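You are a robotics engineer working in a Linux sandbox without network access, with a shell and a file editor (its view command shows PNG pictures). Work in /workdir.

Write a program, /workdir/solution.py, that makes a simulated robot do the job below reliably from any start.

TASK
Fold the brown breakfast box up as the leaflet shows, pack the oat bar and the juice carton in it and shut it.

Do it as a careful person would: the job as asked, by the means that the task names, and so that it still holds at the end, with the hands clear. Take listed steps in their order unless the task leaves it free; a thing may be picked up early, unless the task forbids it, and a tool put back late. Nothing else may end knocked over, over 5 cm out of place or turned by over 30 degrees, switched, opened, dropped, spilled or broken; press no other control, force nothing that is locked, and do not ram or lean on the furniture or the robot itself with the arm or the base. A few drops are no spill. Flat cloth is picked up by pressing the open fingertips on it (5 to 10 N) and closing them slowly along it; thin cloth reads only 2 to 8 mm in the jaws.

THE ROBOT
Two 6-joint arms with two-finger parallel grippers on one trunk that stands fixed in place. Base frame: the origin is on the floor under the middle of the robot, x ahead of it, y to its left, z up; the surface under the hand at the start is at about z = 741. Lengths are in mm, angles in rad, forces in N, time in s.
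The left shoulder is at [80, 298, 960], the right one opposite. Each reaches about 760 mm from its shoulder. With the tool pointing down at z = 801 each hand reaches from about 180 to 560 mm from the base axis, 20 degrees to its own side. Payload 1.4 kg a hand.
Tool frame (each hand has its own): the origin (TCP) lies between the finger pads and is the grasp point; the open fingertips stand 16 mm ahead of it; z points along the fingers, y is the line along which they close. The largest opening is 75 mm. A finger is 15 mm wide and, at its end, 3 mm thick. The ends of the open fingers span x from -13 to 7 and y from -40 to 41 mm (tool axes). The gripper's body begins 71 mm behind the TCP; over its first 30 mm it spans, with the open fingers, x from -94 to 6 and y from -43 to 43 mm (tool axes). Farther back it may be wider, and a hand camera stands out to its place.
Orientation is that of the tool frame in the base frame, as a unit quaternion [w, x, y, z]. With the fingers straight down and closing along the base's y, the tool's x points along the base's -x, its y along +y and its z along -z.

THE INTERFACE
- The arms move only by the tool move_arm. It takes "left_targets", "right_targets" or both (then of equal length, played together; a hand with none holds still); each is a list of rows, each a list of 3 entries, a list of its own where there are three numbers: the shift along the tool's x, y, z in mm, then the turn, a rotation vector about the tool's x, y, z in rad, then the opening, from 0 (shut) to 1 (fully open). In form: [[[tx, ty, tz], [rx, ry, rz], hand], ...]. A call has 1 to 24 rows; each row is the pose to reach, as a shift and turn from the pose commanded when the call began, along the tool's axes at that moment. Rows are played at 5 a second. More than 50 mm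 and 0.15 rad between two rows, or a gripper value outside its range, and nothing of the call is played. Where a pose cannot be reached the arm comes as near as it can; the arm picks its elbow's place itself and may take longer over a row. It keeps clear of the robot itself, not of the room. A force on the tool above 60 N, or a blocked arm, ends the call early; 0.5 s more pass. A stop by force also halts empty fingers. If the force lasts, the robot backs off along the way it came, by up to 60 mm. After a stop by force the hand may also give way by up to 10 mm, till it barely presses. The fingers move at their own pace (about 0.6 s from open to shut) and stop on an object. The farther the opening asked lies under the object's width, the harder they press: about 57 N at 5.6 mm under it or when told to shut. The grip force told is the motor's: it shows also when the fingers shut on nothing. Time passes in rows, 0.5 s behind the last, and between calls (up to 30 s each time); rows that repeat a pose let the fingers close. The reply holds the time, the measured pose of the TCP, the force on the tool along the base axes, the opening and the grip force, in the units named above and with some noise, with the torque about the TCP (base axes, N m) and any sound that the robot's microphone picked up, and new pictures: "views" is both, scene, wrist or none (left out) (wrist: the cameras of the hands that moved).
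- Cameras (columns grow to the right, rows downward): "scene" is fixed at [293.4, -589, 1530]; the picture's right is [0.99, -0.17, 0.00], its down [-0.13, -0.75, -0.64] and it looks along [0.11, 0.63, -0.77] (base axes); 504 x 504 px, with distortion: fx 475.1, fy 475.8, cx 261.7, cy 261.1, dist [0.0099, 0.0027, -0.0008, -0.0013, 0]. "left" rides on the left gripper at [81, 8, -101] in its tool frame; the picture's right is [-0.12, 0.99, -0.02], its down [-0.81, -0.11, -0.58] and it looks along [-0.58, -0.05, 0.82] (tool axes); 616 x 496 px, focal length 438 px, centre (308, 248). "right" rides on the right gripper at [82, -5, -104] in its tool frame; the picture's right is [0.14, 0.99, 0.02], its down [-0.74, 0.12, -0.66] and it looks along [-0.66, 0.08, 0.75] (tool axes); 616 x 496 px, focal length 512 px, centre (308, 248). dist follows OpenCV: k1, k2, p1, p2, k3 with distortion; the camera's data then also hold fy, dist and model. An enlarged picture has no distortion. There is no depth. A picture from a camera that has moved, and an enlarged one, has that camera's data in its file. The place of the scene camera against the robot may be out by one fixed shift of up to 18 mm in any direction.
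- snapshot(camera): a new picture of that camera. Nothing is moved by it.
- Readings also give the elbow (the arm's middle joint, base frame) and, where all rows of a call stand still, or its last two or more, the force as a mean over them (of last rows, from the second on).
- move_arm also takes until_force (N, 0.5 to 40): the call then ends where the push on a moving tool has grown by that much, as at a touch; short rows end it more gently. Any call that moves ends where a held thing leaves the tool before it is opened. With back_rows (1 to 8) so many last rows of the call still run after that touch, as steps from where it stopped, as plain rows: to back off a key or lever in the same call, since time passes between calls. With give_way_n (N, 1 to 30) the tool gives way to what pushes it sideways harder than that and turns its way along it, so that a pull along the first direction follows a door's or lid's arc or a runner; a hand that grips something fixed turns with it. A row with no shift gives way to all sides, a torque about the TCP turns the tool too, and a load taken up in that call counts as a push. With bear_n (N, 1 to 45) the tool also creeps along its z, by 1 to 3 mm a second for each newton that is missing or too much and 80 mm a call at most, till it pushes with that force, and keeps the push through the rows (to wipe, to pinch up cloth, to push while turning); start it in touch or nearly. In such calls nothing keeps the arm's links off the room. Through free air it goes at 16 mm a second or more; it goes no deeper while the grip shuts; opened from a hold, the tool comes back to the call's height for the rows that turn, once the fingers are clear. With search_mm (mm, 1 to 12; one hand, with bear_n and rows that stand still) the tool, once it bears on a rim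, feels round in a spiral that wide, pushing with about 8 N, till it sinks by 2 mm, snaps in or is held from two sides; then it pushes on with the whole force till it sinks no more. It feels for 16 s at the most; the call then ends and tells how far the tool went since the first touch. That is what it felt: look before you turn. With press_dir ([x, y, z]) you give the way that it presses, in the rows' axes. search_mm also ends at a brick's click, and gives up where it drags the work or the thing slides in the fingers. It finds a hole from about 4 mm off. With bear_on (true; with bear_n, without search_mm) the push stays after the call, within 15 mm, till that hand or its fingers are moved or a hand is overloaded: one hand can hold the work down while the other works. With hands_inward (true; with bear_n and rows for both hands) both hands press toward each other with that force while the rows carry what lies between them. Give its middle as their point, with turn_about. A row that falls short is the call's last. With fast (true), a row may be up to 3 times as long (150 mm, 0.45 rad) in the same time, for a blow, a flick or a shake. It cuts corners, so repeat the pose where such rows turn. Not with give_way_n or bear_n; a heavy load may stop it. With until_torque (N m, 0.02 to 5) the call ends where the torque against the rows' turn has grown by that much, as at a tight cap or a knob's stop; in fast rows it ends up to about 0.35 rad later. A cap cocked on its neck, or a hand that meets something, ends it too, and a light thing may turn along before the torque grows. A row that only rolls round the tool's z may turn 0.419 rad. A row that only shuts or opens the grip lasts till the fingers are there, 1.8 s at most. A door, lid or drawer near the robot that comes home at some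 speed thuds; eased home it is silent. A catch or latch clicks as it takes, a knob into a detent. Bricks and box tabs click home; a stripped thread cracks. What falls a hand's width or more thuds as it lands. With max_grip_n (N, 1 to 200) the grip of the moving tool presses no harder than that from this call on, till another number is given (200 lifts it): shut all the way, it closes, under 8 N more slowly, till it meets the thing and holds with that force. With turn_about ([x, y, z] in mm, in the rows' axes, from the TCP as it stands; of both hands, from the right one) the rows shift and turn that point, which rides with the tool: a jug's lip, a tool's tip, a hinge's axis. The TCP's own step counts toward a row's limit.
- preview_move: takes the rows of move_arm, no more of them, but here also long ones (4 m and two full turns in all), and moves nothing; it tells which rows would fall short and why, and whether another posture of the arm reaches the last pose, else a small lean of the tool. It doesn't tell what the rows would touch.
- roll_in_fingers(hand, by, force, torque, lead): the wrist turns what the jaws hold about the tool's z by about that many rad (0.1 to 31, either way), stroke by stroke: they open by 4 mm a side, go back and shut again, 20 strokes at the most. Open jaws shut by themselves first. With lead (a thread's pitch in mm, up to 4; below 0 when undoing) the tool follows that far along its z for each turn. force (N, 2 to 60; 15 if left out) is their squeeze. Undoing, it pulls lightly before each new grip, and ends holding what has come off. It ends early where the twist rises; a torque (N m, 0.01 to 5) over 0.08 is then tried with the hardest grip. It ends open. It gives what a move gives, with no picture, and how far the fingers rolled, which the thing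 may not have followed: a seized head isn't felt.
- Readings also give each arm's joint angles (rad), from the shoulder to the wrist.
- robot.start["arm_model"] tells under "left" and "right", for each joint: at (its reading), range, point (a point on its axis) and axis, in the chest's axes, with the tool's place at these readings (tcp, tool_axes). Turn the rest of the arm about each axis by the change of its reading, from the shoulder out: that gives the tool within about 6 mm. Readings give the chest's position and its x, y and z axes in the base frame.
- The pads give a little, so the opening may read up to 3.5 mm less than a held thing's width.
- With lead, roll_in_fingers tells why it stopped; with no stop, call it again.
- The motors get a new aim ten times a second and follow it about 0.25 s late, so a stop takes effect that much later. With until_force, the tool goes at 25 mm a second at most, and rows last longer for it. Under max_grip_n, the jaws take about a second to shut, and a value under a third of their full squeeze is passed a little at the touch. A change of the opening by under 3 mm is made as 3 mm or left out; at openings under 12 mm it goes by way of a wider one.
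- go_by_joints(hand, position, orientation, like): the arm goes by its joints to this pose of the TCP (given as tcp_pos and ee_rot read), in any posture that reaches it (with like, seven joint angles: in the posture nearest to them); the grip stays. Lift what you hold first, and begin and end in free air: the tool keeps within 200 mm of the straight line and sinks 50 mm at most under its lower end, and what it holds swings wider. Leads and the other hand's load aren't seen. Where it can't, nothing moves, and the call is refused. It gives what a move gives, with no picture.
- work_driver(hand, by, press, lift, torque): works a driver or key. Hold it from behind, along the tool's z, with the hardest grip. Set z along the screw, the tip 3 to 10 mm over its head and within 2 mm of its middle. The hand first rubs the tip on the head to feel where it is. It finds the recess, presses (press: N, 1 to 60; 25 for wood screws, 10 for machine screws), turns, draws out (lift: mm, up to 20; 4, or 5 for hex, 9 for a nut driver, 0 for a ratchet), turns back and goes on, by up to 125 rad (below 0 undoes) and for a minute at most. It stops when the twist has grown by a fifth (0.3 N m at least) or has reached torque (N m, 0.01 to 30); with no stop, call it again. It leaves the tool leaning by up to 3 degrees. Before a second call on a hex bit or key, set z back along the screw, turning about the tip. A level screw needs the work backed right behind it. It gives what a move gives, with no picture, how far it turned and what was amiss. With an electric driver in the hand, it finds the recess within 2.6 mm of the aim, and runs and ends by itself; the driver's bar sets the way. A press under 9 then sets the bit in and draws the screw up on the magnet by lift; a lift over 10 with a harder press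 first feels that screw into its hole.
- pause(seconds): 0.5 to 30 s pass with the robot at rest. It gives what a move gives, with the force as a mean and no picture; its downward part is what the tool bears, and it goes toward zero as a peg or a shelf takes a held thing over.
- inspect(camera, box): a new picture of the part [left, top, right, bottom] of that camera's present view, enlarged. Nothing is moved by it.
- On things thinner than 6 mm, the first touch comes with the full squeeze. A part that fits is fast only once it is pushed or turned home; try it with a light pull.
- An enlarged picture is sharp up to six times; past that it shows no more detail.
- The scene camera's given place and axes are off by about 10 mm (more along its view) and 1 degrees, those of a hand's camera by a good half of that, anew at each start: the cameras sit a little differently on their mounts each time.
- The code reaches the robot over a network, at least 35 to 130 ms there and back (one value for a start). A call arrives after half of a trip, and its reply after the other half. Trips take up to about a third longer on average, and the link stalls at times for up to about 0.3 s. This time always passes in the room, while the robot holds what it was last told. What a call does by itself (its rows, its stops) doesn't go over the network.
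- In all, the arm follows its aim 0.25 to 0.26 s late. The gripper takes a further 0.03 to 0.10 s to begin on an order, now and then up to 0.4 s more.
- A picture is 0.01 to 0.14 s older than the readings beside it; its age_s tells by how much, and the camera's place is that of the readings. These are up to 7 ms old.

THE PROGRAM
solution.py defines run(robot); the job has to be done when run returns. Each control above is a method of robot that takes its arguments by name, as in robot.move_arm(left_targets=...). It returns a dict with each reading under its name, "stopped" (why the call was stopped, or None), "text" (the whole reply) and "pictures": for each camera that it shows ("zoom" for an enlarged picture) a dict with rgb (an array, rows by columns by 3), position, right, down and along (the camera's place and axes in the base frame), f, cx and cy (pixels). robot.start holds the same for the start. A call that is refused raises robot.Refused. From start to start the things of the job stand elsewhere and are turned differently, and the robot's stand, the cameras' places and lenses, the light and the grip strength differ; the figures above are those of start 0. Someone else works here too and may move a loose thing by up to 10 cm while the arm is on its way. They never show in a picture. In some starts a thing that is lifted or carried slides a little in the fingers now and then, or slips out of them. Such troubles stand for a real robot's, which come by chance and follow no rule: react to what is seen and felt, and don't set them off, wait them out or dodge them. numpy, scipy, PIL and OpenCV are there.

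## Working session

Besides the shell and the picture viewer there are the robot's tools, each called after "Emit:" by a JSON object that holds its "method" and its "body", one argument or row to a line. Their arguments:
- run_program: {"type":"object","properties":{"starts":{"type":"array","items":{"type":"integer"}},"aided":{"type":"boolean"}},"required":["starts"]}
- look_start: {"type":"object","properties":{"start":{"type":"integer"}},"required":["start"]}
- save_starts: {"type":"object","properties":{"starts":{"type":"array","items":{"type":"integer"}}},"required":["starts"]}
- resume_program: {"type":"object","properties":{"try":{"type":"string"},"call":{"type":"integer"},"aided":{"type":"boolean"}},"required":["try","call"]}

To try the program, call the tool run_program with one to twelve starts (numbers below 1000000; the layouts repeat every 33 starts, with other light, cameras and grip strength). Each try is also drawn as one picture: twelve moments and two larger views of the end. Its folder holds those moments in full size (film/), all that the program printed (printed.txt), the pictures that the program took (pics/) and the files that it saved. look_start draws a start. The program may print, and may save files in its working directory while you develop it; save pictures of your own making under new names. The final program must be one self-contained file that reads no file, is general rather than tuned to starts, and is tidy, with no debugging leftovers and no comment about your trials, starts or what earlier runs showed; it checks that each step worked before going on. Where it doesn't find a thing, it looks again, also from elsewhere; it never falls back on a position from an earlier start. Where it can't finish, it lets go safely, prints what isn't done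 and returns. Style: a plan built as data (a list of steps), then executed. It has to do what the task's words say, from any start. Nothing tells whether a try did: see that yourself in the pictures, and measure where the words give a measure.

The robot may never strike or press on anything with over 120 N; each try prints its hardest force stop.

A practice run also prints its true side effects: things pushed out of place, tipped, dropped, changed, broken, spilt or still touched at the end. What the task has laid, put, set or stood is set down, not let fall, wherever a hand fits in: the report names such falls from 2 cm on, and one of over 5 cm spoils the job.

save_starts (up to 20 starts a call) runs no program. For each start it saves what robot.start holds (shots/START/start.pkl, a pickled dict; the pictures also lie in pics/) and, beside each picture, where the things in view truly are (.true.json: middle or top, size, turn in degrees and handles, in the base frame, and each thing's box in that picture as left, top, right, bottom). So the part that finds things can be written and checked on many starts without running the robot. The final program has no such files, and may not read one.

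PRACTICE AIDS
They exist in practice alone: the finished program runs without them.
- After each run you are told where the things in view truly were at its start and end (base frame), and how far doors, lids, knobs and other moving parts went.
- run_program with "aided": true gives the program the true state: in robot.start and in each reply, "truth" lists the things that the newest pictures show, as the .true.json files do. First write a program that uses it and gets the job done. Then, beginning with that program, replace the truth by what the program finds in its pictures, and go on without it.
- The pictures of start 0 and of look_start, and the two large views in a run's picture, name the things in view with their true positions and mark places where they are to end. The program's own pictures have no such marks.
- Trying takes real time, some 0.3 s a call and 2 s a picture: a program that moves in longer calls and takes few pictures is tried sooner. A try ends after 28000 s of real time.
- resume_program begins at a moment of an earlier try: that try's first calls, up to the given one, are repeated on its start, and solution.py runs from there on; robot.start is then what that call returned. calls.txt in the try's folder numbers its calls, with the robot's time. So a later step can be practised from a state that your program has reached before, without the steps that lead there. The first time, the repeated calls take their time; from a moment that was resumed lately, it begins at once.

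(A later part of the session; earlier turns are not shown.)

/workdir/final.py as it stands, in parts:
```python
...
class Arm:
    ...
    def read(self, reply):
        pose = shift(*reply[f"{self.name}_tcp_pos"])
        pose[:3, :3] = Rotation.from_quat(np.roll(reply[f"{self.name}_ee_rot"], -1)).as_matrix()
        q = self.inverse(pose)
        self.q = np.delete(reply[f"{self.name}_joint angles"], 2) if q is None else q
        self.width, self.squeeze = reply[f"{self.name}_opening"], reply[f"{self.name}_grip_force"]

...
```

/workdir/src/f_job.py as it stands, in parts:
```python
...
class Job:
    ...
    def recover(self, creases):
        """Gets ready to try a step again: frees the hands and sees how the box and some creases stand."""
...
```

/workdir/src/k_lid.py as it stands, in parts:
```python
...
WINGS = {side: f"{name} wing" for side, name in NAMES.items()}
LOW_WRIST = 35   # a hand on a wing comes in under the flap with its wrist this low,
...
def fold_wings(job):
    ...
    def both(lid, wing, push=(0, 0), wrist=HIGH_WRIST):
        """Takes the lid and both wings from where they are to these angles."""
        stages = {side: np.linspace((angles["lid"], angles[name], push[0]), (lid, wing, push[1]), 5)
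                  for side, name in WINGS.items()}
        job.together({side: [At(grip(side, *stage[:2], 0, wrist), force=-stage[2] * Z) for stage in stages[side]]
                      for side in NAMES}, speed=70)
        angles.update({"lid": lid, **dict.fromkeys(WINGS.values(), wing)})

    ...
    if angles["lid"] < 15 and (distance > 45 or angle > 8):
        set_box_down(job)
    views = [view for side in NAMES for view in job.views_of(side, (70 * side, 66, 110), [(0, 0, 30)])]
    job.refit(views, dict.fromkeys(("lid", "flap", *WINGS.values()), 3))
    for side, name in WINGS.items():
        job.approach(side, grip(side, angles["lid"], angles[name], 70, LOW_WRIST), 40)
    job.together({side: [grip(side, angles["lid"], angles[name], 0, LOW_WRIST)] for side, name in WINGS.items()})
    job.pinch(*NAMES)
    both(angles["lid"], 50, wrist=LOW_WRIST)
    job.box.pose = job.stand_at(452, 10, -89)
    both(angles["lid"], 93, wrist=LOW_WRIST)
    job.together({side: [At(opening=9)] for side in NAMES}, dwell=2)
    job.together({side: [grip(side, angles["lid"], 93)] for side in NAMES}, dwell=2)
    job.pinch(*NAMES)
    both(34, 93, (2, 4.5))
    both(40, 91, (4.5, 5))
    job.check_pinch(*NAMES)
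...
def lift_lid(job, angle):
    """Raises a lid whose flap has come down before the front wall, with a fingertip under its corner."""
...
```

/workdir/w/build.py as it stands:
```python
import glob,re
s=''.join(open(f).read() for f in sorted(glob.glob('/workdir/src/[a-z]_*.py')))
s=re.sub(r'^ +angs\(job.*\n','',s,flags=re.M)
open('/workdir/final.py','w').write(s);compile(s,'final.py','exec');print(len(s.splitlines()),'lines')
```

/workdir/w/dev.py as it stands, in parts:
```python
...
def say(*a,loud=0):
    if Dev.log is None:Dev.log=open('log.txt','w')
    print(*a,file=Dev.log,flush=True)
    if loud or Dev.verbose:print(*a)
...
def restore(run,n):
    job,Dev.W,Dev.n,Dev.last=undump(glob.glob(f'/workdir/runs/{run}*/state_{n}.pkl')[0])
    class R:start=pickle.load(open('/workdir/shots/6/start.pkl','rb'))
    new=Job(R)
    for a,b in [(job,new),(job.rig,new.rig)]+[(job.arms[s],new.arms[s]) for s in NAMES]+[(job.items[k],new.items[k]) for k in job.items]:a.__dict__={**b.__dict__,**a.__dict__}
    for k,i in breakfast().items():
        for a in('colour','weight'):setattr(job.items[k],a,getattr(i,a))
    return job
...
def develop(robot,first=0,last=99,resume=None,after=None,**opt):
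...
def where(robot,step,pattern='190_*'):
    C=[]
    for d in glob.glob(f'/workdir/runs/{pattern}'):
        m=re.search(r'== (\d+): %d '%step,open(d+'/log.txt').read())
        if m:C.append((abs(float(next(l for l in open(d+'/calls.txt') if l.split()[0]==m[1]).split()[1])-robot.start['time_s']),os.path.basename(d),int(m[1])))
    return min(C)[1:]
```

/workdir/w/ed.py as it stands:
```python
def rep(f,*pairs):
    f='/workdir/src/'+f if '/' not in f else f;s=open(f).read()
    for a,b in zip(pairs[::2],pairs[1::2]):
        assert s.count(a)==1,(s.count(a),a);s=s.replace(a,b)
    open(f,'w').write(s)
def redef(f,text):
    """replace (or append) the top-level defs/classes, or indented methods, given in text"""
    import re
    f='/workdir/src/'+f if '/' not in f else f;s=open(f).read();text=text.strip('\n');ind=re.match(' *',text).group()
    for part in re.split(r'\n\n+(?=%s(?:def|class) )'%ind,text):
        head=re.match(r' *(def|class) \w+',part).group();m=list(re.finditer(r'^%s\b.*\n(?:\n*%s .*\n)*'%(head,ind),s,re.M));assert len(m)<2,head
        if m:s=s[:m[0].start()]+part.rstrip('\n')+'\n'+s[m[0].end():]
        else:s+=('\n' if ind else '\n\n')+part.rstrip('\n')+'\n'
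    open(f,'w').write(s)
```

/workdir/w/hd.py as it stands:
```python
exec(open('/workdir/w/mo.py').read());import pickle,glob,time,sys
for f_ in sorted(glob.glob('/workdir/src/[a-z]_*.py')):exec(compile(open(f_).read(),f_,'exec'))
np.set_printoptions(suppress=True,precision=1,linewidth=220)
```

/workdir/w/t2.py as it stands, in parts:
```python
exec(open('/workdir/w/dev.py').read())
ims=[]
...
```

Emit:
{"method": "resume_program", "body": {
  "try": "190_start111",
  "call": 546,
  "aided": true
}}

```text
start 111: the program ran to its end; ended at 1402 s after 81 calls; force stops 0; side effects: none; picture: runs/193_start111/film.png
truly, at the start (base frame, mm): brown breakfast box middle [393.0, 104.0, 743.0], turned -89.0 degrees; oat bar middle [391.0, -240.0, 751.0], turned -13.0 degrees; brown breakfast box inside top [397.0, 104.0, 745.0], turned -89.0 degrees; juice carton middle [257.0, 445.0, 756.0], turned 154.0 degrees; brown breakfast box left inner wall middle [389.0, 322.0, 743.0], turned to 0.0 degrees (shut 90.0, open 0.0); brown breakfast box left wall top middle [390.0, 284.0, 743.0], turned to 0.0 degrees (shut 90.0, open 0.0); brown breakfast box left outer wall middle [390.0, 247.0, 743.0], turned to 0.0 degrees (shut 90.0, open 0.0); brown breakfast box right front ear middle [297.0, -33.0, 743.0], turned to -0.0 degrees (shut 90.0, open 0.0); brown breakfast box left front ear middle [291.0, 236.0, 743.0], turned to -0.0 degrees (shut 90.0, open 0.0); brown breakfast box front wall middle [293.0, 102.0, 743.0], turned to 0.0 degrees (shut 90.0, open 0.0); brown breakfast box left back ear middle [490.0, 241.0, 743.0], turned to 0.0 degrees (shut 90.0, open 0.0); brown breakfast box right outer wall middle [396.0, -39.0, 743.0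], turned to 0.0 degrees (shut 90.0, open 0.0); brown breakfast box right wall top middle [397.0, -77.0, 743.0], turned to 0.0 degrees (shut 90.0, open 0.0); brown breakfast box right inner wall middle [398.0, -114.0, 743.0], turned to 0.0 degrees (shut 90.0, open 0.0); brown breakfast box right back ear middle [496.0, -29.0, 743.0], turned to 0.0 degrees (shut 90.0, open 0.0); brown breakfast box left lid wing middle [592.0, 231.0, 743.0], turned to 0.0 degrees (shut 90.0, open 0.0)
truly, at the end (base frame, mm): brown breakfast box right wall top middle [445.0, -106.0, 813.0], turned to 83.0 degrees (shut 90.0, open 0.0); brown breakfast box left wall top middle [409.0, 102.0, 813.0], turned to 84.4 degrees (shut 90.0, open 0.0); brown breakfast box right lid wing middle [444.0, -98.0, 784.0], turned to 89.1 degrees (shut 90.0, open 0.0); brown breakfast box right inner wall middle [444.0, -102.0, 779.0], turned to 96.4 degrees (shut 90.0, open 0.0); brown breakfast box right front ear middle [409.0, -112.0, 777.0], turned to 89.6 degrees (shut 90.0, open 0.0); brown breakfast box right outer wall middle [446.0, -109.0, 778.0], turned to 89.6 degrees (shut 90.0, open 0.0); brown breakfast box lid middle [427.0, -2.0, 810.0], turned to 91.1 degrees (shut 90.0, open 0.0); brown breakfast box left lid wing middle [411.0, 94.0, 784.0], turned to 89.1 degrees (shut 90.0, open 0.0); brown breakfast box left inner wall middle [410.0, 98.0, 779.0], turned to 94.9 degrees (shut 90.0, open 0.0); brown breakfast box left outer wall middle [408.0, 105.0, 778.0], turned to 89.6 degrees (shut 90.0, open 0.0); brown breakfast box front wall middle [361.0, -13.0, 778.0], turned to 89.3 degrees (shut 90.0, open 0.0); brown breakfast box tuck flap middle [364.0, -13.0, 777.0], turned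 to 88.5 degrees (shut 90.0, open 0.0); brown breakfast box back wall middle [492.0, 9.0, 778.0], turned to 90.9 degrees (shut 90.0, open 0.0)
truly, parts that move: brown breakfast box left inner wall turns from 90 (shut) to 0 (open) degrees: 0 at the start, 0 to 94.9 on the way, 94.9 at the end; brown breakfast box left wall top turns from 90 (shut) to 0 (open) degrees: 0 at the start, 0 to 84.4 on the way, 84.4 at the end; brown breakfast box left outer wall turns from 90 (shut) to 0 (open) degrees: 0 at the start, 0 to 89.6 on the way, 89.6 at the end; brown breakfast box right front ear turns from 90 (shut) to 0 (open) degrees: -0 at the start, -0 to 89.6 on the way, 89.6 at the end; brown breakfast box left front ear turns from 90 (shut) to 0 (open) degrees: -0 at the start, -0 to 89.6 on the way, 89.6 at the end; brown breakfast box front wall turns from 90 (shut) to 0 (open) degrees: 0 at the start, 0 to 89.9 on the way, 89.3 at the end; brown breakfast box left back ear turns from 90 (shut) to 0 (open) degrees: 0 at the start, 0 to 89.6 on the way, 89.6 at the end; brown breakfast box right outer wall turns from 90 (shut) to 0 (open) degrees: 0 at the start, 0 to 89.6 on the way, 89.6 at the end
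Could not tuck the flap in (attempt 1): the finger has slipped off the flap.
done 153s
```

```bash
cd /workdir && w/lg | sed 's/ | l.*//' | cut -c1-130 | head -70
```

```text
193_start111
== 546: 24 tuck the flap in
 near 548 tuck_flap -1 1 19
549 l [10 84 50] e[-1.8 1.9 0.7] f[0.8 0.3 -0.2] w0.0
 # 553 0.86/446 moved [0.7 -9.7 0.5] 3.8 ERR [-0.8 -1.2 -0.3] 0.0 flap=50(49) rw=88(87) lw=88(87)
555 r [10 -19 180] e[-0.8 -1. 3.7] f[-0.1 0.4 -0.8] w75.0
556 r [10 -27 161] e[-0.4 -1.9 3.3] f[-1.1 2.4 -4. ] w75.0
557 r [10 -28 148] e[0.7 -6.1 -2.2] f[-0.5 3.3 -2.6] w75.0
558 r [10 -24 143] e[0.5 3. 2.3] f[-1. 4.2 -4.5] w75.0
559 r [10 -19 139] e[-2.6 25.3 4.2] f[0.6 0.3 -1.3] w75.0
RETRY 559 the finger has slipped off the flap ['tuck_flap:156']
560 r [7 6 143] e[0.7 1.5 0.2] f[-0.2 -0.1 -0.3] w75.0
561 r [469 -28 940] e[2.1 1. -1.2] f[-0.7 -0.5 0.9] w75.0
562 l [17 60 48] e[-2.5 0.4 -0.5] f[0.4 -0.3 -0.1] w13.9
563 l [532 46 822] e[2.6 1.6 1.2] f[-0.2 -0.5 -0.5] w13.9
 # 575 0.89/1032 moved [7.2 -42.7 -0.4] 3.7 ERR [-0. -1.3 -0.5] -0.0 rw=84(87) lw=165(87)
 near 577 tuck_flap -1 1 12
578 l [10 84 50] e[0. 3.1 1.1] f[0.6 0.1 -0.3] w0.0
 # 582 0.80/466 moved [0.7 -8.5 -0.2] 3.3 ERR [-0.1 -0.6 -0.5] 0.0 lid=34(34) rw=88(87) lw=88(87)
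 near 584 tuck_flap 1 0 0
585 r [10 -14 187] e[-0.7 -2.2 3.4] f[0. 0.4 -0.4] w75.0
586 r [10 -28 163] e[1.3 0.3 -1.3] f[-0.6 1.5 -2.1] w75.0
587 r [10 -31 147] e[1. -0.5 -3.1] f[-0.3 2. -1.2] w75.0
588 r [10 -27 141] e[1.1 -0.2 1.4] f[-0.7 3.3 -2.3] w75.0
589 r [10 -21 137] e[0.3 -0.4 2. ] f[-0.4 3.9 -1.8] w75.0
590 r [10 -18 133] e[0.3 0.1 0. ] f[-0.5 4.9 -2.3] w70.3 g2.0
591 r [10 -16 131] e[0.1 -0. 0.2] f[-0.4 4.9 -2.1] w63.6 g1.8
592 r [10 -13 129] e[0.4 -1.1 -0.6] f[-0.3 4.7 -1.9] w57.9 g2.0
593 r [10 -22 122] e[-0.6 6.5 0.1] f[-0.4 3.6 -4.2] w45.4 g2.1
 !! 594 ['stopped in row 2 (right hand): the held thing left the tool']
595 r [10 -27 112] e[0. 3.7 -3.2] f[-0.2 0.9 -4.8] w44.1 g3.8
596 r [10 -31 100] e[7.8 -16.6 -15.5] f[-0.2 0.5 -3. ] w43.4
597 r [10 -34 89] e[6.2 -11.2 -4.8] f[-2. 3.6 -7.3] w43.4
598 r [10 -35 87] e[4. -7.5 -3. ] f[-2.2 4.1 -7.1] w43.4
599 r [10 -40 87] e[-0.6 6.3 -1.3] f[-0.5 -0.6 -2.3] w52.4
600 r [10 -49 86] e[-1.2 4.5 -2.3] f[0.2 -1. -0.1] w66.3
601 r [10 -56 77] e[-0.7 7.2 -0.2] f[0.4 -1.5 -0.6] w75.0
602 r [10 -57 67] e[0.4 4.6 3. ] f[-0.4 -1.2 -3.7] w75.0
603 r [10 -57 127] e[-1.5 3.8 0.3] f[0.6 -0.9 0.9] w75.0
 # 613 0.96/1379 moved [-0.6 3.4 0.8] 0.8 ERR [-0.9 -0.5 0.2] 0.0 lid=85(91) flap=88(89)
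== 613: 25 press the lid shut
 near 616 press_lid 1 0 0
617 r [0 -50 70] e[3.7 -5.6 -0.5] f[-0.3 0.4 -10.9] w59.8
619 r [0 -52 130] e[-3.7 8.3 8.3] f[0.2 -0.6 -2. ] w60.0
 # 627 0.97/1354 moved [0.8 -0.3 0.1] -0.1 ERR [-0.3 -0.9 0.3] -0.0 lid=85(91)
== 627: end
done 153s
```

```bash
cd /workdir && grep -h -A1 '== .*: 23 ' runs/190_*/log.txt | grep -o 'lid=[^ ]*' | paste -s; python - <<'E'
exec(open('w/dev.py').read())
print([round(restore(r,n).box.angles['lid']) for r,n in (('190_start111',510),('190_start149',478),('190_start54',511),('190_start55',554),('190_start56',524),('190_start57',530),('190_start58',501),('190_start59',536))])
exec(open('w/ed.py').read())
rep('k_lid.py','''    both(angles["lid"], 50, wrist=LOW_WRIST)''','''    both(min(angles["lid"], 6), 50, wrist=LOW_WRIST)''')
E
cat > solution.py <<'E'
exec(open('/workdir/w/dev.py').read())
def before(job):
    job.box.angles.update(dict.fromkeys(WINGS.values(),88))
    try:lift_lid(job,16)
    except Trouble as e:say(e)
    job.recover(PLAN[24].creases)
def run(robot):develop(robot,first=24,last=25,resume=where(robot,24),before=before)
E
```

```text
[0, 3, 1, 1, 1, -1, 2, 2]
```

Emit:
{"method": "resume_program", "body": {
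  "try": "190_start111",
  "call": 546,
  "aided": true
}}

```text
start 111: the program ran to its end; ended at 1462 s after 102 calls; force stops 0; side effects: none; picture: runs/194_start111/film.png
truly, at the start (base frame, mm): brown breakfast box middle [393.0, 104.0, 743.0], turned -89.0 degrees; oat bar middle [391.0, -240.0, 751.0], turned -13.0 degrees; brown breakfast box inside top [397.0, 104.0, 745.0], turned -89.0 degrees; juice carton middle [257.0, 445.0, 756.0], turned 154.0 degrees; brown breakfast box left inner wall middle [389.0, 322.0, 743.0], turned to 0.0 degrees (shut 90.0, open 0.0); brown breakfast box left wall top middle [390.0, 284.0, 743.0], turned to 0.0 degrees (shut 90.0, open 0.0); brown breakfast box left outer wall middle [390.0, 247.0, 743.0], turned to 0.0 degrees (shut 90.0, open 0.0); brown breakfast box right front ear middle [297.0, -33.0, 743.0], turned to -0.0 degrees (shut 90.0, open 0.0); brown breakfast box left front ear middle [291.0, 236.0, 743.0], turned to -0.0 degrees (shut 90.0, open 0.0); brown breakfast box front wall middle [293.0, 102.0, 743.0], turned to 0.0 degrees (shut 90.0, open 0.0); brown breakfast box left back ear middle [490.0, 241.0, 743.0], turned to 0.0 degrees (shut 90.0, open 0.0); brown breakfast box right outer wall middle [396.0, -39.0, 743.0], turned to 0.0 degrees (shut 90.0, open 0.0); brown breakfast box right wall top middle [397.0, -77.0, 743.0], turned to 0.0 degrees (shut 90.0, open 0.0); brown breakfast box right inner wall middle [398.0, -114.0, 743.0], turned to 0.0 degrees (shut 90.0, open 0.0); brown breakfast box right back ear middle [496.0, -29.0, 743.0], turned to 0.0 degrees (shut 90.0, open 0.0); brown breakfast box left lid wing middle [592.0, 231.0, 743.0],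 turned to 0.0 degrees (shut 90.0, open 0.0)
truly, at the end (base frame, mm): brown breakfast box right wall top middle [464.0, -105.0, 813.0], turned to 83.0 degrees (shut 90.0, open 0.0); brown breakfast box left wall top middle [445.0, 105.0, 813.0], turned to 84.4 degrees (shut 90.0, open 0.0); brown breakfast box right lid wing middle [463.0, -97.0, 784.0], turned to 89.2 degrees (shut 90.0, open 0.0); brown breakfast box right inner wall middle [463.0, -101.0, 779.0], turned to 96.4 degrees (shut 90.0, open 0.0); brown breakfast box right outer wall middle [464.0, -108.0, 778.0], turned to 89.6 degrees (shut 90.0, open 0.0); brown breakfast box right front ear middle [427.0, -108.0, 777.0], turned to 89.6 degrees (shut 90.0, open 0.0); brown breakfast box lid middle [455.0, 0.0, 810.0], turned to 91.0 degrees (shut 90.0, open 0.0); brown breakfast box left lid wing middle [446.0, 97.0, 784.0], turned to 89.1 degrees (shut 90.0, open 0.0); brown breakfast box left inner wall middle [446.0, 101.0, 779.0], turned to 94.9 degrees (shut 90.0, open 0.0); brown breakfast box left front ear middle [409.0, 101.0, 777.0], turned to 89.6 degrees (shut 90.0, open 0.0); brown breakfast box left outer wall middle [445.0, 108.0, 778.0], turned to 89.6 degrees (shut 90.0, open 0.0); brown breakfast box front wall middle [388.0, -6.0, 778.0], turned to 89.3 degrees (shut 90.0, open 0.0); brown breakfast box tuck flap middle [391.0, -6.0, 777.0], turned to 88.7 degrees (shut 90.0, open 0.0); brown breakfast box back wall middle [520.0, 6.0, 778.0], turned to 91.1 degrees (shut 90.0, open 0.0); leaflet middle [814.0, 191.0, 875.0], turned -83.0 degrees
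truly, parts that move: brown breakfast box left inner wall turns from 90 (shut) to 0 (open) degrees: 0 at the start, 0 to 94.9 on the way, 94.9 at the end; brown breakfast box left wall top turns from 90 (shut) to 0 (open) degrees: 0 at the start, 0 to 84.4 on the way, 84.4 at the end; brown breakfast box left outer wall turns from 90 (shut) to 0 (open) degrees: 0 at the start, 0 to 89.6 on the way, 89.6 at the end; brown breakfast box right front ear turns from 90 (shut) to 0 (open) degrees: -0 at the start, -0 to 89.6 on the way, 89.6 at the end; brown breakfast box left front ear turns from 90 (shut) to 0 (open) degrees: -0 at the start, -0 to 89.6 on the way, 89.6 at the end; brown breakfast box front wall turns from 90 (shut) to 0 (open) degrees: 0 at the start, 0 to 89.6 on the way, 89.3 at the end; brown breakfast box left back ear turns from 90 (shut) to 0 (open) degrees: 0 at the start, 0 to 89.6 on the way, 89.6 at the end; brown breakfast box right outer wall turns from 90 (shut) to 0 (open) degrees: 0 at the start, 0 to 89.6 on the way, 89.6 at the end
done 242s
```

```bash
cd /workdir && w/lg | sed -E 's/ f\[[^]]*\]//g' | cut -c1-150 | head -70
```

```text
194_start111
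 near 549 lift_lid 1 0 0
550 r [101 -27 165] e[0.2 -2.1 -0.3] w0.0
552 r [136 11 206] e[0.5 0.6 0.9] w0.0
 # 561 0.80/1196 moved [-2.4 6.1 -0.3] 2.9 ERR [-0.4 -1.4 -1.3] 0.2 lid=21(20) rw=88(80) lw=88(80)
562 r [134 -46 183] e[0.2 0.2 0.1] w75.0
563 r [409 -145 982] e[3.2 2.9 -1.1] w75.0
564 l [-88 -41 219] e[0.1 1. 0.6] w74.5
565 l [416 110 1022] e[4.3 -1.3 4.3] w74.5
 # 575 0.87/1224 moved [0.4 -0.3 0.3] 0.0 ERR [-0.1 -1.3 -1. ] 0.0 rw=78(80) lw=76(80)
== 575: 24 tuck the flap in
 # 580 0.74/315 moved [-0.1 0.9 0.3] -0.0 ERR [-0.2 -0.5 -0.7] 0.1
 near 582 fold_wings 1 0 0
 near 584 fold_wings -1 0 0
585 r [106 -8 126] e[2.3 -0.8 -1. ] w40.0 | l [-109 -8 126] e[-2.1 2. 1. ] w39.6
586 r [106 -8 126] e[-1.7 -1.2 -0.2] w2.2 | l [-109 -8 126] e[0.4 2.8 2. ] w2.2
587 r [128 18 144] e[0.3 -0.8 -0.4] w2.1 | l [-128 18 144] e[1.7 3.8 1.6] w1.9
588 r [94 7 142] e[1.2 -1. -0.9] w2.1 | l [-94 7 142] e[-0.4 0.9 0.7] w2.1
589 r [94 7 142] e[3.7 -1.6 -1.5] w8.2 | l [-94 7 142] e[-3.2 -0.8 -1.3] w8.2
590 r [94 7 142] e[4.5 3.2 3. ] w8.2 | l [-94 7 142] e[-3.5 3.6 3.5] w8.2
591 r [94 7 142] e[0.9 1.7 2.1] w2.1 | l [-94 7 142] e[-0. 3. 3.2] w2.1
592 r [94 -20 107] e[0.3 0.2 -1.2] w1.9 | l [-94 -20 107] e[1.3 -0.1 0.5] w2.1
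593 r [96 -23 98] e[0.4 0.6 -0.6] w1.9 | l [-96 -23 98] e[1.7 0.9 1.4] w1.9
594 r [161 -51 137] e[2.4 4.1 8.3] w13.9 | l [-96 -23 98] e[1.8 0.4 1.2] w1.9
597 r [35 -31 177] e[0.6 0.2 2. ] w0.0
598 l [-161 -51 137] e[-3.6 2.2 4.7] w13.9 | r [35 -38 170] e[2. 1. -0.7] w0.0
599 r [35 -58 144] e[4.8 -5.2 -6.8] w0.0
601 r [35 -33 203] e[-1.2 1.6 1.3] w0.0
 # 610 0.88/1169 moved [4.9 12.7 -0.5] -1.1 ERR [-0.6 -1.4 -0.5] -0.0 lid=37(36) rw=97(87) lw=116(87)
 near 612 tuck_flap -1 1 12
613 l [10 84 50] e[-1.7 2.2 1.6] w0.0
 # 617 0.86/447 moved [0.9 -9.6 0.2] 3.1 ERR [-0.3 -1.3 -0.2] 0.1 rw=88(87) lw=88(87)
 near 619 tuck_flap 1 0 0
620 r [10 -18 182] e[0.9 -2.5 2.8] w75.0 | l [14 93 50] e[-0.8 3. 1.3] w0.0
621 r [10 -27 162] e[0.2 -0.4 0.6] w75.0 | l [14 93 50] e[1.1 0.4 1. ] w0.0
622 r [10 -29 148] e[0.4 -0.7 -2.5] w75.0 | l [14 93 50] e[1. -0.4 0.7] w0.0
623 r [10 -24 143] e[0.2 1.3 0.2] w75.0 | l [14 93 50] e[0.7 -2.1 0.4] w0.0
624 r [10 -19 138] e[0.9 -0.2 0.2] w75.0 | l [14 93 50] e[0.3 -2.6 0.4] w0.0
625 r [10 -17 135] e[1.2 1.4 0.7] w70.3 g1.5 | l [14 93 50] e[0.2 -3.4 2.6] w0.0
626 r [10 -14 132] e[0.7 1.2 1.1] w63.6 g2.3 | l [14 93 50] e[0.1 -3.1 2.5] w0.0
627 r [10 -11 130] e[0.5 -1. 2. ] w57.9 g1.4 | l [14 93 50] e[0.1 -2.8 2.5] w0.0
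628 r [10 -20 123] e[-0.5 7.7 -1.3] w45.3 g2.3 | l [14 93 50] e[0.5 -2. 3.1] w0.0
 !! 629 ['stopped in row 2 (right hand): the held thing left the tool']
630 r [10 -25 113] e[-1.2 5.3 -3.5] w43.4 g4.1 | l [14 93 50] e[0.4 -1.5 3.3] w0.0
631 r [10 -30 101] e[6.1 -14.1 -12.6] w43.4 g4.2 | l [14 93 50] e[2.1 4.6 6.2] w0.0
632 r [10 -33 90] e[6.6 -14.2 -9.3] w42.6 | l [14 93 50] e[2.6 4.9 6.5] w0.0
633 r [10 -34 89] e[5.2 -8.7 -6.5] w42.6 | l [14 93 50] e[2.4 4.8 6.3] w0.0
634 r [10 -39 88] e[3.2 1.2 -5.4] w51.4 | l [14 93 50] e[1.1 5.3 5.8] w0.0
635 r [10 -48 87] e[-0.4 3.9 -2.8] w66.5 | l [14 93 50] e[0.7 3.8 4.7] w0.0
636 r [10 -55 78] e[-0.4 6.9 2.3] w74.5 | l [14 93 50] e[1. 3.6 4.3] w0.0
637 r [10 -56 68] e[-0.1 2.7 2.3] w74.5 | l [14 93 50] e[0.3 1.9 3.1] w0.0
638 r [10 -56 128] e[-1.7 1.9 0.7] w74.5 | l [-42 91 79] e[-0.6 2.3 0.8] w0.0
 # 648 0.97/1350 moved [4.1 -3.8 1. ] 2.0 ERR [-0.4 -1. 0.8] 0.0 lid=84(91) flap=87(89)
== 648: end
done 242s
```

```bash
cd /workdir && cp -r src bak/s18 && python w/build.py && cat > solution.py <<'E'
exec(open('/workdir/w/dev.py').read())
def run(robot):develop(robot)
E
df -h /workdir | tail -1
```

```text
2279 lines
/dev/vda        252G   20G   62G  25% /
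```

Emit:
{"method": "run_program", "body": {
  "starts": [53,112,149,60,61,62,63,65,86,87,88,89],
  "aided": true
}}

```text
start 53: the program ran to its end; ended at 1442 s after 663 calls; force stops 0; side effects: none; picture: runs/195_start53/film.png
truly, at the start (base frame, mm): brown breakfast box middle [355.0, 125.0, 732.0], turned -83.0 degrees; oat bar middle [249.0, 452.0, 739.0], turned -122.0 degrees; brown breakfast box inside top [359.0, 126.0, 733.0], turned -83.0 degrees; juice carton middle [422.0, -290.0, 746.0], turned -113.0 degrees; brown breakfast box left wall top middle [333.0, 305.0, 732.0], turned to 0.0 degrees (shut 90.0, open 0.0); brown breakfast box left outer wall middle [337.0, 267.0, 732.0], turned to 0.0 degrees (shut 90.0, open 0.0); brown breakfast box left inner wall middle [328.0, 342.0, 732.0], turned to 0.0 degrees (shut 90.0, open 0.0); brown breakfast box left back ear middle [437.0, 272.0, 732.0], turned to 0.0 degrees (shut 90.0, open 0.0); brown breakfast box left front ear middle [240.0, 247.0, 732.0], turned to -0.0 degrees (shut 90.0, open 0.0); brown breakfast box left lid wing middle [540.0, 273.0, 732.0], turned to 0.0 degrees (shut 90.0, open 0.0); brown breakfast box back wall middle [456.0, 138.0, 732.0], turned to -0.0 degrees (shut 90.0, open 0.0); brown breakfast box front wall middle [255.0, 113.0, 732.0], turned to 0.0 degrees (shut 90.0, open 0.0); brown breakfast box lid middle [554.0, 150.0, 732.0], turned to 0.0 degrees (shut 90.0, open 0.0); brown breakfast box right back ear middle [471.0, 4.0, 732.0], turned to 0.0 degrees (shut 90.0, open 0.0); brown breakfast box right outer wall middle [373.0, -16.0, 732.0], turned to 0.0 degrees (shut 90.0, open 0.0); brown breakfast box tuck flap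 middle [649.0, 162.0, 732.0], turned to -0.0 degrees (shut 90.0, open 0.0)
truly, at the end (base frame, mm): brown breakfast box left wall top middle [419.0, 112.0, 801.0], turned to 84.2 degrees (shut 90.0, open 0.0); brown breakfast box right wall top middle [418.0, -99.0, 801.0], turned to 87.8 degrees (shut 90.0, open 0.0); brown breakfast box left lid wing middle [419.0, 104.0, 773.0], turned to 89.1 degrees (shut 90.0, open 0.0); brown breakfast box left inner wall middle [419.0, 108.0, 768.0], turned to 95.2 degrees (shut 90.0, open 0.0); brown breakfast box left outer wall middle [419.0, 115.0, 767.0], turned to 89.6 degrees (shut 90.0, open 0.0); brown breakfast box right lid wing middle [419.0, -91.0, 773.0], turned to 89.1 degrees (shut 90.0, open 0.0); brown breakfast box lid middle [419.0, 6.0, 799.0], turned to 91.0 degrees (shut 90.0, open 0.0); brown breakfast box right front ear middle [382.0, -99.0, 765.0], turned to 89.6 degrees (shut 90.0, open 0.0); brown breakfast box right inner wall middle [418.0, -95.0, 767.0], turned to 91.6 degrees (shut 90.0, open 0.0); brown breakfast box right outer wall middle [418.0, -102.0, 767.0], turned to 89.6 degrees (shut 90.0, open 0.0); brown breakfast box front wall middle [352.0, 7.0, 766.0], turned to 89.3 degrees (shut 90.0, open 0.0); brown breakfast box tuck flap middle [355.0, 7.0, 765.0], turned to 88.7 degrees (shut 90.0, open 0.0); brown breakfast box back wall middle [485.0, 6.0, 767.0], turned to 91.1 degrees (shut 90.0, open 0.0); leaflet middle [794.0, 149.0, 863.0], turned -86.0 degrees
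truly, parts that move: brown breakfast box left wall top turns from 90 (shut) to 0 (open) degrees: 0 at the start, 0 to 99.4 on the way, 84.2 at the end; brown breakfast box left outer wall turns from 90 (shut) to 0 (open) degrees: 0 at the start, 0 to 90.4 on the way, 89.6 at the end; brown breakfast box left inner wall turns from 90 (shut) to 0 (open) degrees: 0 at the start, 0 to 108.4 on the way, 95.2 at the end; brown breakfast box left back ear turns from 90 (shut) to 0 (open) degrees: 0 at the start, -1.3 to 146.6 on the way, 89.6 at the end; brown breakfast box left front ear turns from 90 (shut) to 0 (open) degrees: -0 at the start, -77.5 to 144.4 on the way, 89.6 at the end; brown breakfast box left lid wing turns from 90 (shut) to 0 (open) degrees: 0 at the start, 0 to 95.5 on the way, 89.1 at the end; brown breakfast box back wall turns from 90 (shut) to 0 (open) degrees: -0 at the start, -0 to 94.9 on the way, 91.1 at the end; brown breakfast box front wall turns from 90 (shut) to 0 (open) degrees: 0 at the start, -0.9 to 162.2 on the way, 89.3 at the end
done 2089s

start 112: the program ran to its end; ended at 1330 s after 610 calls; force stops 0; side effects: none; picture: runs/195_start112/film.png
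truly, at the start (base frame, mm): brown breakfast box middle [352.0, -46.0, 735.0], turned -90.0 degrees; oat bar middle [434.0, 348.0, 742.0], turned -64.0 degrees; brown breakfast box inside top [356.0, -46.0, 736.0], turned -90.0 degrees; juice carton middle [430.0, -437.0, 750.0], turned -149.0 degrees; brown breakfast box right wall top middle [354.0, -226.0, 735.0], turned to 0.0 degrees (shut 90.0, open 0.0); brown breakfast box right outer wall middle [353.0, -189.0, 735.0], turned to 0.0 degrees (shut 90.0, open 0.0); brown breakfast box left outer wall middle [351.0, 97.0, 735.0], turned to 0.0 degrees (shut 90.0, open 0.0); brown breakfast box left wall top middle [351.0, 135.0, 735.0], turned to 0.0 degrees (shut 90.0, open 0.0); brown breakfast box right inner wall middle [354.0, -264.0, 735.0], turned to 0.0 degrees (shut 90.0, open 0.0); brown breakfast box left front ear middle [252.0, 89.0, 735.0], turned to -0.0 degrees (shut 90.0, open 0.0); brown breakfast box left inner wall middle [351.0, 173.0, 735.0], turned to 0.0 degrees (shut 90.0, open 0.0); brown breakfast box right back ear middle [453.0, -180.0, 735.0], turned to 0.0 degrees (shut 90.0, open 0.0); brown breakfast box left back ear middle [451.0, 90.0, 735.0], turned to 0.0 degrees (shut 90.0, open 0.0); brown breakfast box front wall middle [252.0, -46.0, 735.0], turned to 0.0 degrees (shut 90.0, open 0.0); brown breakfast box back wall middle [453.0, -45.0, 735.0], turned to -0.0 degrees (shut 90.0, open 0.0); brown breakfast box right lid wing middle [555.0, -167.0, 735.0], turned to 0.0 degrees (shut 90.0, open 0.0)
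truly, at the end (base frame, mm): brown breakfast box left wall top middle [429.0, 121.0, 804.0], turned to 85.8 degrees (shut 90.0, open 0.0); brown breakfast box right wall top middle [439.0, -89.0, 804.0], turned to 87.2 degrees (shut 90.0, open 0.0); brown breakfast box left lid wing middle [430.0, 113.0, 775.0], turned to 89.1 degrees (shut 90.0, open 0.0); brown breakfast box right lid wing middle [438.0, -81.0, 775.0], turned to 89.1 degrees (shut 90.0, open 0.0); brown breakfast box left inner wall middle [429.0, 117.0, 770.0], turned to 93.6 degrees (shut 90.0, open 0.0); brown breakfast box left outer wall middle [429.0, 124.0, 769.0], turned to 89.6 degrees (shut 90.0, open 0.0); brown breakfast box right inner wall middle [438.0, -85.0, 770.0], turned to 92.2 degrees (shut 90.0, open 0.0); brown breakfast box right outer wall middle [439.0, -93.0, 769.0], turned to 89.6 degrees (shut 90.0, open 0.0); brown breakfast box lid middle [434.0, 16.0, 801.0], turned to 91.0 degrees (shut 90.0, open 0.0); brown breakfast box front wall middle [367.0, 13.0, 769.0], turned to 89.3 degrees (shut 90.0, open 0.0); brown breakfast box tuck flap middle [370.0, 13.0, 768.0], turned to 88.7 degrees (shut 90.0, open 0.0); brown breakfast box back wall middle [500.0, 19.0, 769.0], turned to 91.0 degrees (shut 90.0, open 0.0); leaflet middle [825.0, -43.0, 866.0], turned -90.0 degrees
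truly, parts that move: brown breakfast box right wall top turns from 90 (shut) to 0 (open) degrees: 0 at the start, 0 to 95.9 on the way, 87.2 at the end; brown breakfast box right outer wall turns from 90 (shut) to 0 (open) degrees: 0 at the start, -1.2 to 90.4 on the way, 89.6 at the end; brown breakfast box left outer wall turns from 90 (shut) to 0 (open) degrees: 0 at the start, -1.1 to 90.3 on the way, 89.6 at the end; brown breakfast box left wall top turns from 90 (shut) to 0 (open) degrees: 0 at the start, 0 to 99.5 on the way, 85.8 at the end; brown breakfast box right inner wall turns from 90 (shut) to 0 (open) degrees: 0 at the start, 0 to 111.7 on the way, 92.2 at the end; brown breakfast box left front ear turns from 90 (shut) to 0 (open) degrees: -0 at the start, -76.3 to 144.9 on the way, 89.6 at the end; brown breakfast box left inner wall turns from 90 (shut) to 0 (open) degrees: 0 at the start, 0 to 110 on the way, 93.6 at the end; brown breakfast box right back ear turns from 90 (shut) to 0 (open) degrees: 0 at the start, 0 to 144 on the way, 89.6 at the end
done 1920s

start 149: the program ran to its end; ended at 1347 s after 608 calls; force stops 0; side effects: none; picture: runs/195_start149/film.png
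truly, at the start (base frame, mm): brown breakfast box middle [303.0, -57.0, 742.0], turned -92.0 degrees; oat bar middle [318.0, 307.0, 750.0], turned 170.0 degrees; brown breakfast box inside top [307.0, -57.0, 744.0], turned -92.0 degrees; juice carton middle [439.0, -327.0, 757.0], turned 2.0 degrees; brown breakfast box right back ear middle [398.0, -195.0, 742.0], turned to 0.0 degrees (shut 90.0, open 0.0); brown breakfast box right outer wall middle [298.0, -199.0, 742.0], turned to 0.0 degrees (shut 90.0, open 0.0); brown breakfast box right wall top middle [297.0, -237.0, 742.0], turned to 0.0 degrees (shut 90.0, open 0.0); brown breakfast box left wall top middle [310.0, 124.0, 742.0], turned to 0.0 degrees (shut 90.0, open 0.0); brown breakfast box back wall middle [405.0, -60.0, 742.0], turned to -0.0 degrees (shut 90.0, open 0.0); brown breakfast box left outer wall middle [309.0, 86.0, 742.0], turned to 0.0 degrees (shut 90.0, open 0.0); brown breakfast box left inner wall middle [311.0, 161.0, 742.0], turned to 0.0 degrees (shut 90.0, open 0.0); brown breakfast box right inner wall middle [296.0, -275.0, 742.0], turned to 0.0 degrees (shut 90.0, open 0.0); brown breakfast box right lid wing middle [500.0, -187.0, 742.0], turned to 0.0 degrees (shut 90.0, open 0.0); brown breakfast box left back ear middle [408.0, 75.0, 742.0], turned to 0.0 degrees (shut 90.0, open 0.0); brown breakfast box left front ear middle [209.0, 82.0, 742.0], turned to -0.0 degrees (shut 90.0, open 0.0); brown breakfast box right front ear middle [199.0, -188.0, 742.0], turned to -0.0 degrees (shut 90.0, open 0.0)
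truly, at the end (base frame, mm): brown breakfast box right wall top middle [457.0, -100.0, 812.0], turned to 84.0 degrees (shut 90.0, open 0.0); brown breakfast box left wall top middle [448.0, 110.0, 812.0], turned to 85.3 degrees (shut 90.0, open 0.0); brown breakfast box right lid wing middle [457.0, -92.0, 783.0], turned to 89.1 degrees (shut 90.0, open 0.0); brown breakfast box left lid wing middle [448.0, 102.0, 783.0], turned to 89.1 degrees (shut 90.0, open 0.0); brown breakfast box right inner wall middle [457.0, -96.0, 778.0], turned to 95.4 degrees (shut 90.0, open 0.0); brown breakfast box right outer wall middle [457.0, -104.0, 777.0], turned to 89.6 degrees (shut 90.0, open 0.0); brown breakfast box left inner wall middle [448.0, 106.0, 778.0], turned to 94.1 degrees (shut 90.0, open 0.0); brown breakfast box left outer wall middle [448.0, 113.0, 777.0], turned to 89.6 degrees (shut 90.0, open 0.0); brown breakfast box lid middle [453.0, 5.0, 809.0], turned to 91.1 degrees (shut 90.0, open 0.0); brown breakfast box front wall middle [386.0, 2.0, 776.0], turned to 89.3 degrees (shut 90.0, open 0.0); brown breakfast box tuck flap middle [389.0, 2.0, 775.0], turned to 88.5 degrees (shut 90.0, open 0.0); brown breakfast box back wall middle [518.0, 8.0, 777.0], turned to 91.0 degrees (shut 90.0, open 0.0); leaflet middle [758.0, -65.0, 873.0], turned -93.0 degrees
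truly, parts that move: brown breakfast box right back ear turns from 90 (shut) to 0 (open) degrees: 0 at the start, 0 to 143.4 on the way, 89.6 at the end; brown breakfast box right outer wall turns from 90 (shut) to 0 (open) degrees: 0 at the start, -1.7 to 90.4 on the way, 89.6 at the end; brown breakfast box right wall top turns from 90 (shut) to 0 (open) degrees: 0 at the start, 0 to 94.5 on the way, 84 at the end; brown breakfast box left wall top turns from 90 (shut) to 0 (open) degrees: 0 at the start, 0 to 99.4 on the way, 85.3 at the end; brown breakfast box back wall turns from 90 (shut) to 0 (open) degrees: -0 at the start, -0 to 98.5 on the way, 91 at the end; brown breakfast box left outer wall turns from 90 (shut) to 0 (open) degrees: 0 at the start, -0.2 to 90.4 on the way, 89.6 at the end; brown breakfast box left inner wall turns from 90 (shut) to 0 (open) degrees: 0 at the start, 0 to 110.2 on the way, 94.1 at the end; brown breakfast box right inner wall turns from 90 (shut) to 0 (open) degrees: 0 at the start, 0 to 112 on the way, 95.4 at the end
done 2037s

start 60: the program ran to its end; ended at 1340 s after 595 calls; force stops 0; side effects: none; picture: runs/195_start60/film.png
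truly, at the start (base frame, mm): brown breakfast box middle [312.0, -22.0, 738.0], turned -98.0 degrees; oat bar middle [424.0, 292.0, 745.0], turned 130.0 degrees; brown breakfast box inside top [316.0, -22.0, 739.0], turned -98.0 degrees; juice carton middle [352.0, -374.0, 752.0], turned 69.0 degrees; brown breakfast box right outer wall middle [292.0, -163.0, 738.0], turned to 0.0 degrees (shut 90.0, open 0.0); brown breakfast box right wall top middle [286.0, -201.0, 738.0], turned to 0.0 degrees (shut 90.0, open 0.0); brown breakfast box right inner wall middle [281.0, -238.0, 738.0], turned to 0.0 degrees (shut 90.0, open 0.0); brown breakfast box right front ear middle [194.0, -141.0, 738.0], turned to -0.0 degrees (shut 90.0, open 0.0); brown breakfast box right back ear middle [392.0, -169.0, 738.0], turned to 0.0 degrees (shut 90.0, open 0.0); brown breakfast box front wall middle [212.0, -8.0, 738.0], turned to 0.0 degrees (shut 90.0, open 0.0); brown breakfast box back wall middle [412.0, -36.0, 738.0], turned to -0.0 degrees (shut 90.0, open 0.0); brown breakfast box right lid wing middle [494.0, -172.0, 738.0], turned to 0.0 degrees (shut 90.0, open 0.0); brown breakfast box lid middle [510.0, -50.0, 738.0], turned to -0.0 degrees (shut 90.0, open 0.0); brown breakfast box left inner wall middle [342.0, 194.0, 738.0], turned to 0.0 degrees (shut 90.0, open 0.0); brown breakfast box left outer wall middle [332.0, 120.0, 738.0], turned to 0.0 degrees (shut 90.0, open 0.0); brown breakfast box left front ear middle [232.0, 126.0, 738.0], turned to -0.0 degrees (shut 90.0, open 0.0)
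truly, at the end (base frame, mm): brown breakfast box left wall top middle [427.0, 115.0, 807.0], turned to 86.1 degrees (shut 90.0, open 0.0); brown breakfast box right wall top middle [443.0, -94.0, 807.0], turned to 88.0 degrees (shut 90.0, open 0.0); brown breakfast box left lid wing middle [428.0, 108.0, 778.0], turned to 89.1 degrees (shut 90.0, open 0.0); brown breakfast box left inner wall middle [427.0, 112.0, 773.0], turned to 93.3 degrees (shut 90.0, open 0.0); brown breakfast box left outer wall middle [427.0, 119.0, 772.0], turned to 89.6 degrees (shut 90.0, open 0.0); brown breakfast box lid middle [435.0, 11.0, 804.0], turned to 91.0 degrees (shut 90.0, open 0.0); brown breakfast box right lid wing middle [442.0, -87.0, 778.0], turned to 89.1 degrees (shut 90.0, open 0.0); brown breakfast box right inner wall middle [443.0, -91.0, 773.0], turned to 91.4 degrees (shut 90.0, open 0.0); brown breakfast box right outer wall middle [443.0, -98.0, 772.0], turned to 89.6 degrees (shut 90.0, open 0.0); brown breakfast box front wall middle [368.0, 5.0, 772.0], turned to 89.3 degrees (shut 90.0, open 0.0); brown breakfast box tuck flap middle [371.0, 6.0, 771.0], turned to 88.6 degrees (shut 90.0, open 0.0); brown breakfast box back wall middle [501.0, 16.0, 772.0], turned to 91.0 degrees (shut 90.0, open 0.0); leaflet middle [773.0, -20.0, 869.0], turned -92.0 degrees
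truly, parts that move: brown breakfast box right outer wall turns from 90 (shut) to 0 (open) degrees: 0 at the start, 0 to 90.4 on the way, 89.6 at the end; brown breakfast box right wall top turns from 90 (shut) to 0 (open) degrees: 0 at the start, 0 to 98.9 on the way, 88 at the end; brown breakfast box right inner wall turns from 90 (shut) to 0 (open) degrees: 0 at the start, 0 to 108.1 on the way, 91.4 at the end; brown breakfast box right front ear turns from 90 (shut) to 0 (open) degrees: -0 at the start, -76.5 to 142.6 on the way, 89.6 at the end; brown breakfast box right back ear turns from 90 (shut) to 0 (open) degrees: 0 at the start, 0 to 148.2 on the way, 89.6 at the end; brown breakfast box front wall turns from 90 (shut) to 0 (open) degrees: 0 at the start, -1 to 162 on the way, 89.3 at the end; brown breakfast box back wall turns from 90 (shut) to 0 (open) degrees: -0 at the start, -0 to 94.8 on the way, 91 at the end; brown breakfast box right lid wing turns from 90 (shut) to 0 (open) degrees: 0 at the start, 0 to 93 on the way, 89.1 at the end
Could not fold the right back ear in (attempt 1): the right arm cannot reach [ 561. -207.  772.].
done 1996s

start 61: the program ran to its end; ended at 1240 s after 567 calls; force stops 0; side effects: none; picture: runs/195_start61/film.png
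truly, at the start (base frame, mm): brown breakfast box middle [427.0, -83.0, 733.0], turned -97.0 degrees; oat bar middle [682.0, 243.0, 740.0], turned -1.0 degrees; brown breakfast box inside top [431.0, -84.0, 734.0], turned -97.0 degrees; juice carton middle [351.0, -364.0, 746.0], turned 95.0 degrees; brown breakfast box right front ear middle [312.0, -206.0, 733.0], turned to -0.0 degrees (shut 90.0, open 0.0); brown breakfast box right outer wall middle [410.0, -225.0, 733.0], turned to 0.0 degrees (shut 90.0, open 0.0); brown breakfast box right wall top middle [405.0, -263.0, 733.0], turned to 0.0 degrees (shut 90.0, open 0.0); brown breakfast box front wall middle [327.0, -72.0, 733.0], turned to 0.0 degrees (shut 90.0, open 0.0); brown breakfast box right inner wall middle [401.0, -300.0, 733.0], turned to 0.0 degrees (shut 90.0, open 0.0); brown breakfast box right back ear middle [510.0, -229.0, 733.0], turned to 0.0 degrees (shut 90.0, open 0.0); brown breakfast box back wall middle [527.0, -95.0, 733.0], turned to -0.0 degrees (shut 90.0, open 0.0); brown breakfast box left front ear middle [344.0, 62.0, 733.0], turned to -0.0 degrees (shut 90.0, open 0.0); brown breakfast box left outer wall middle [444.0, 59.0, 733.0], turned to 0.0 degrees (shut 90.0, open 0.0); brown breakfast box right lid wing middle [612.0, -230.0, 733.0], turned to 0.0 degrees (shut 90.0, open 0.0); brown breakfast box lid middle [626.0, -107.0, 733.0], turned to -0.0 degrees (shut 90.0, open 0.0); brown breakfast box left back ear middle [542.0, 39.0, 733.0], turned to 0.0 degrees (shut 90.0, open 0.0)
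truly, at the end (base frame, mm): brown breakfast box left wall top middle [431.0, 109.0, 802.0], turned to 88.5 degrees (shut 90.0, open 0.0); brown breakfast box right wall top middle [437.0, -101.0, 802.0], turned to 86.2 degrees (shut 90.0, open 0.0); brown breakfast box left lid wing middle [432.0, 102.0, 774.0], turned to 89.1 degrees (shut 90.0, open 0.0); brown breakfast box left outer wall middle [431.0, 113.0, 768.0], turned to 89.6 degrees (shut 90.0, open 0.0); brown breakfast box left inner wall middle [431.0, 106.0, 768.0], turned to 90.9 degrees (shut 90.0, open 0.0); brown breakfast box right lid wing middle [437.0, -93.0, 774.0], turned to 89.1 degrees (shut 90.0, open 0.0); brown breakfast box lid middle [435.0, 4.0, 800.0], turned to 91.1 degrees (shut 90.0, open 0.0); brown breakfast box right inner wall middle [437.0, -97.0, 768.0], turned to 93.2 degrees (shut 90.0, open 0.0); brown breakfast box right outer wall middle [437.0, -104.0, 768.0], turned to 89.6 degrees (shut 90.0, open 0.0); brown breakfast box front wall middle [367.0, 2.0, 767.0], turned to 89.4 degrees (shut 90.0, open 0.0); brown breakfast box tuck flap middle [370.0, 2.0, 766.0], turned to 88.6 degrees (shut 90.0, open 0.0); brown breakfast box back wall middle [500.0, 6.0, 768.0], turned to 91.0 degrees (shut 90.0, open 0.0)
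truly, parts that move: brown breakfast box right front ear turns from 90 (shut) to 0 (open) degrees: -0 at the start, -60.2 to 139.9 on the way, 89.6 at the end; brown breakfast box right outer wall turns from 90 (shut) to 0 (open) degrees: 0 at the start, -1 to 90.4 on the way, 89.6 at the end; brown breakfast box right wall top turns from 90 (shut) to 0 (open) degrees: 0 at the start, -0.1 to 97 on the way, 86.2 at the end; brown breakfast box front wall turns from 90 (shut) to 0 (open) degrees: 0 at the start, -0.7 to 157.9 on the way, 89.4 at the end; brown breakfast box right inner wall turns from 90 (shut) to 0 (open) degrees: 0 at the start, 0 to 111.2 on the way, 93.2 at the end; brown breakfast box right back ear turns from 90 (shut) to 0 (open) degrees: 0 at the start, 0 to 145.5 on the way, 89.6 at the end; brown breakfast box back wall turns from 90 (shut) to 0 (open) degrees: -0 at the start, -0 to 97 on the way, 91 at the end; brown breakfast box left front ear turns from 90 (shut) to 0 (open) degrees: -0 at the start, -60.3 to 148.4 on the way, 89.6 at the end
done 1820s

start 62: the program ran to its end; ended at 1378 s after 615 calls; force stops 0; side effects: none; picture: runs/195_start62/film.png
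truly, at the start (base frame, mm): brown breakfast box middle [398.0, 83.0, 747.0], turned -122.0 degrees; oat bar middle [289.0, 441.0, 755.0], turned 103.0 degrees; brown breakfast box inside top [402.0, 80.0, 749.0], turned -122.0 degrees; juice carton middle [363.0, -295.0, 762.0], turned -81.0 degrees; brown breakfast box left front ear middle [386.0, 250.0, 747.0], turned to -0.0 degrees (shut 90.0, open 0.0); brown breakfast box left outer wall middle [475.0, 204.0, 747.0], turned to 0.0 degrees (shut 90.0, open 0.0); brown breakfast box left wall top middle [495.0, 236.0, 747.0], turned to 0.0 degrees (shut 90.0, open 0.0); brown breakfast box front wall middle [313.0, 136.0, 747.0], turned to 0.0 degrees (shut 90.0, open 0.0); brown breakfast box right wall top middle [302.0, -71.0, 747.0], turned to 0.0 degrees (shut 90.0, open 0.0); brown breakfast box left inner wall middle [515.0, 267.0, 747.0], turned to 0.0 degrees (shut 90.0, open 0.0); brown breakfast box right outer wall middle [322.0, -39.0, 747.0], turned to 0.0 degrees (shut 90.0, open 0.0); brown breakfast box right inner wall middle [282.0, -102.0, 747.0], turned to 0.0 degrees (shut 90.0, open 0.0); brown breakfast box right front ear middle [242.0, 21.0, 747.0], turned to -0.0 degrees (shut 90.0, open 0.0); brown breakfast box right back ear middle [411.0, -85.0, 747.0], turned to 0.0 degrees (shut 90.0, open 0.0); brown breakfast box left back ear middle [555.0, 144.0, 747.0], turned to 0.0 degrees (shut 90.0, open 0.0); brown breakfast box back wall middle [484.0, 29.0, 747.0], turned to -0.0 degrees (shut 90.0, open 0.0)
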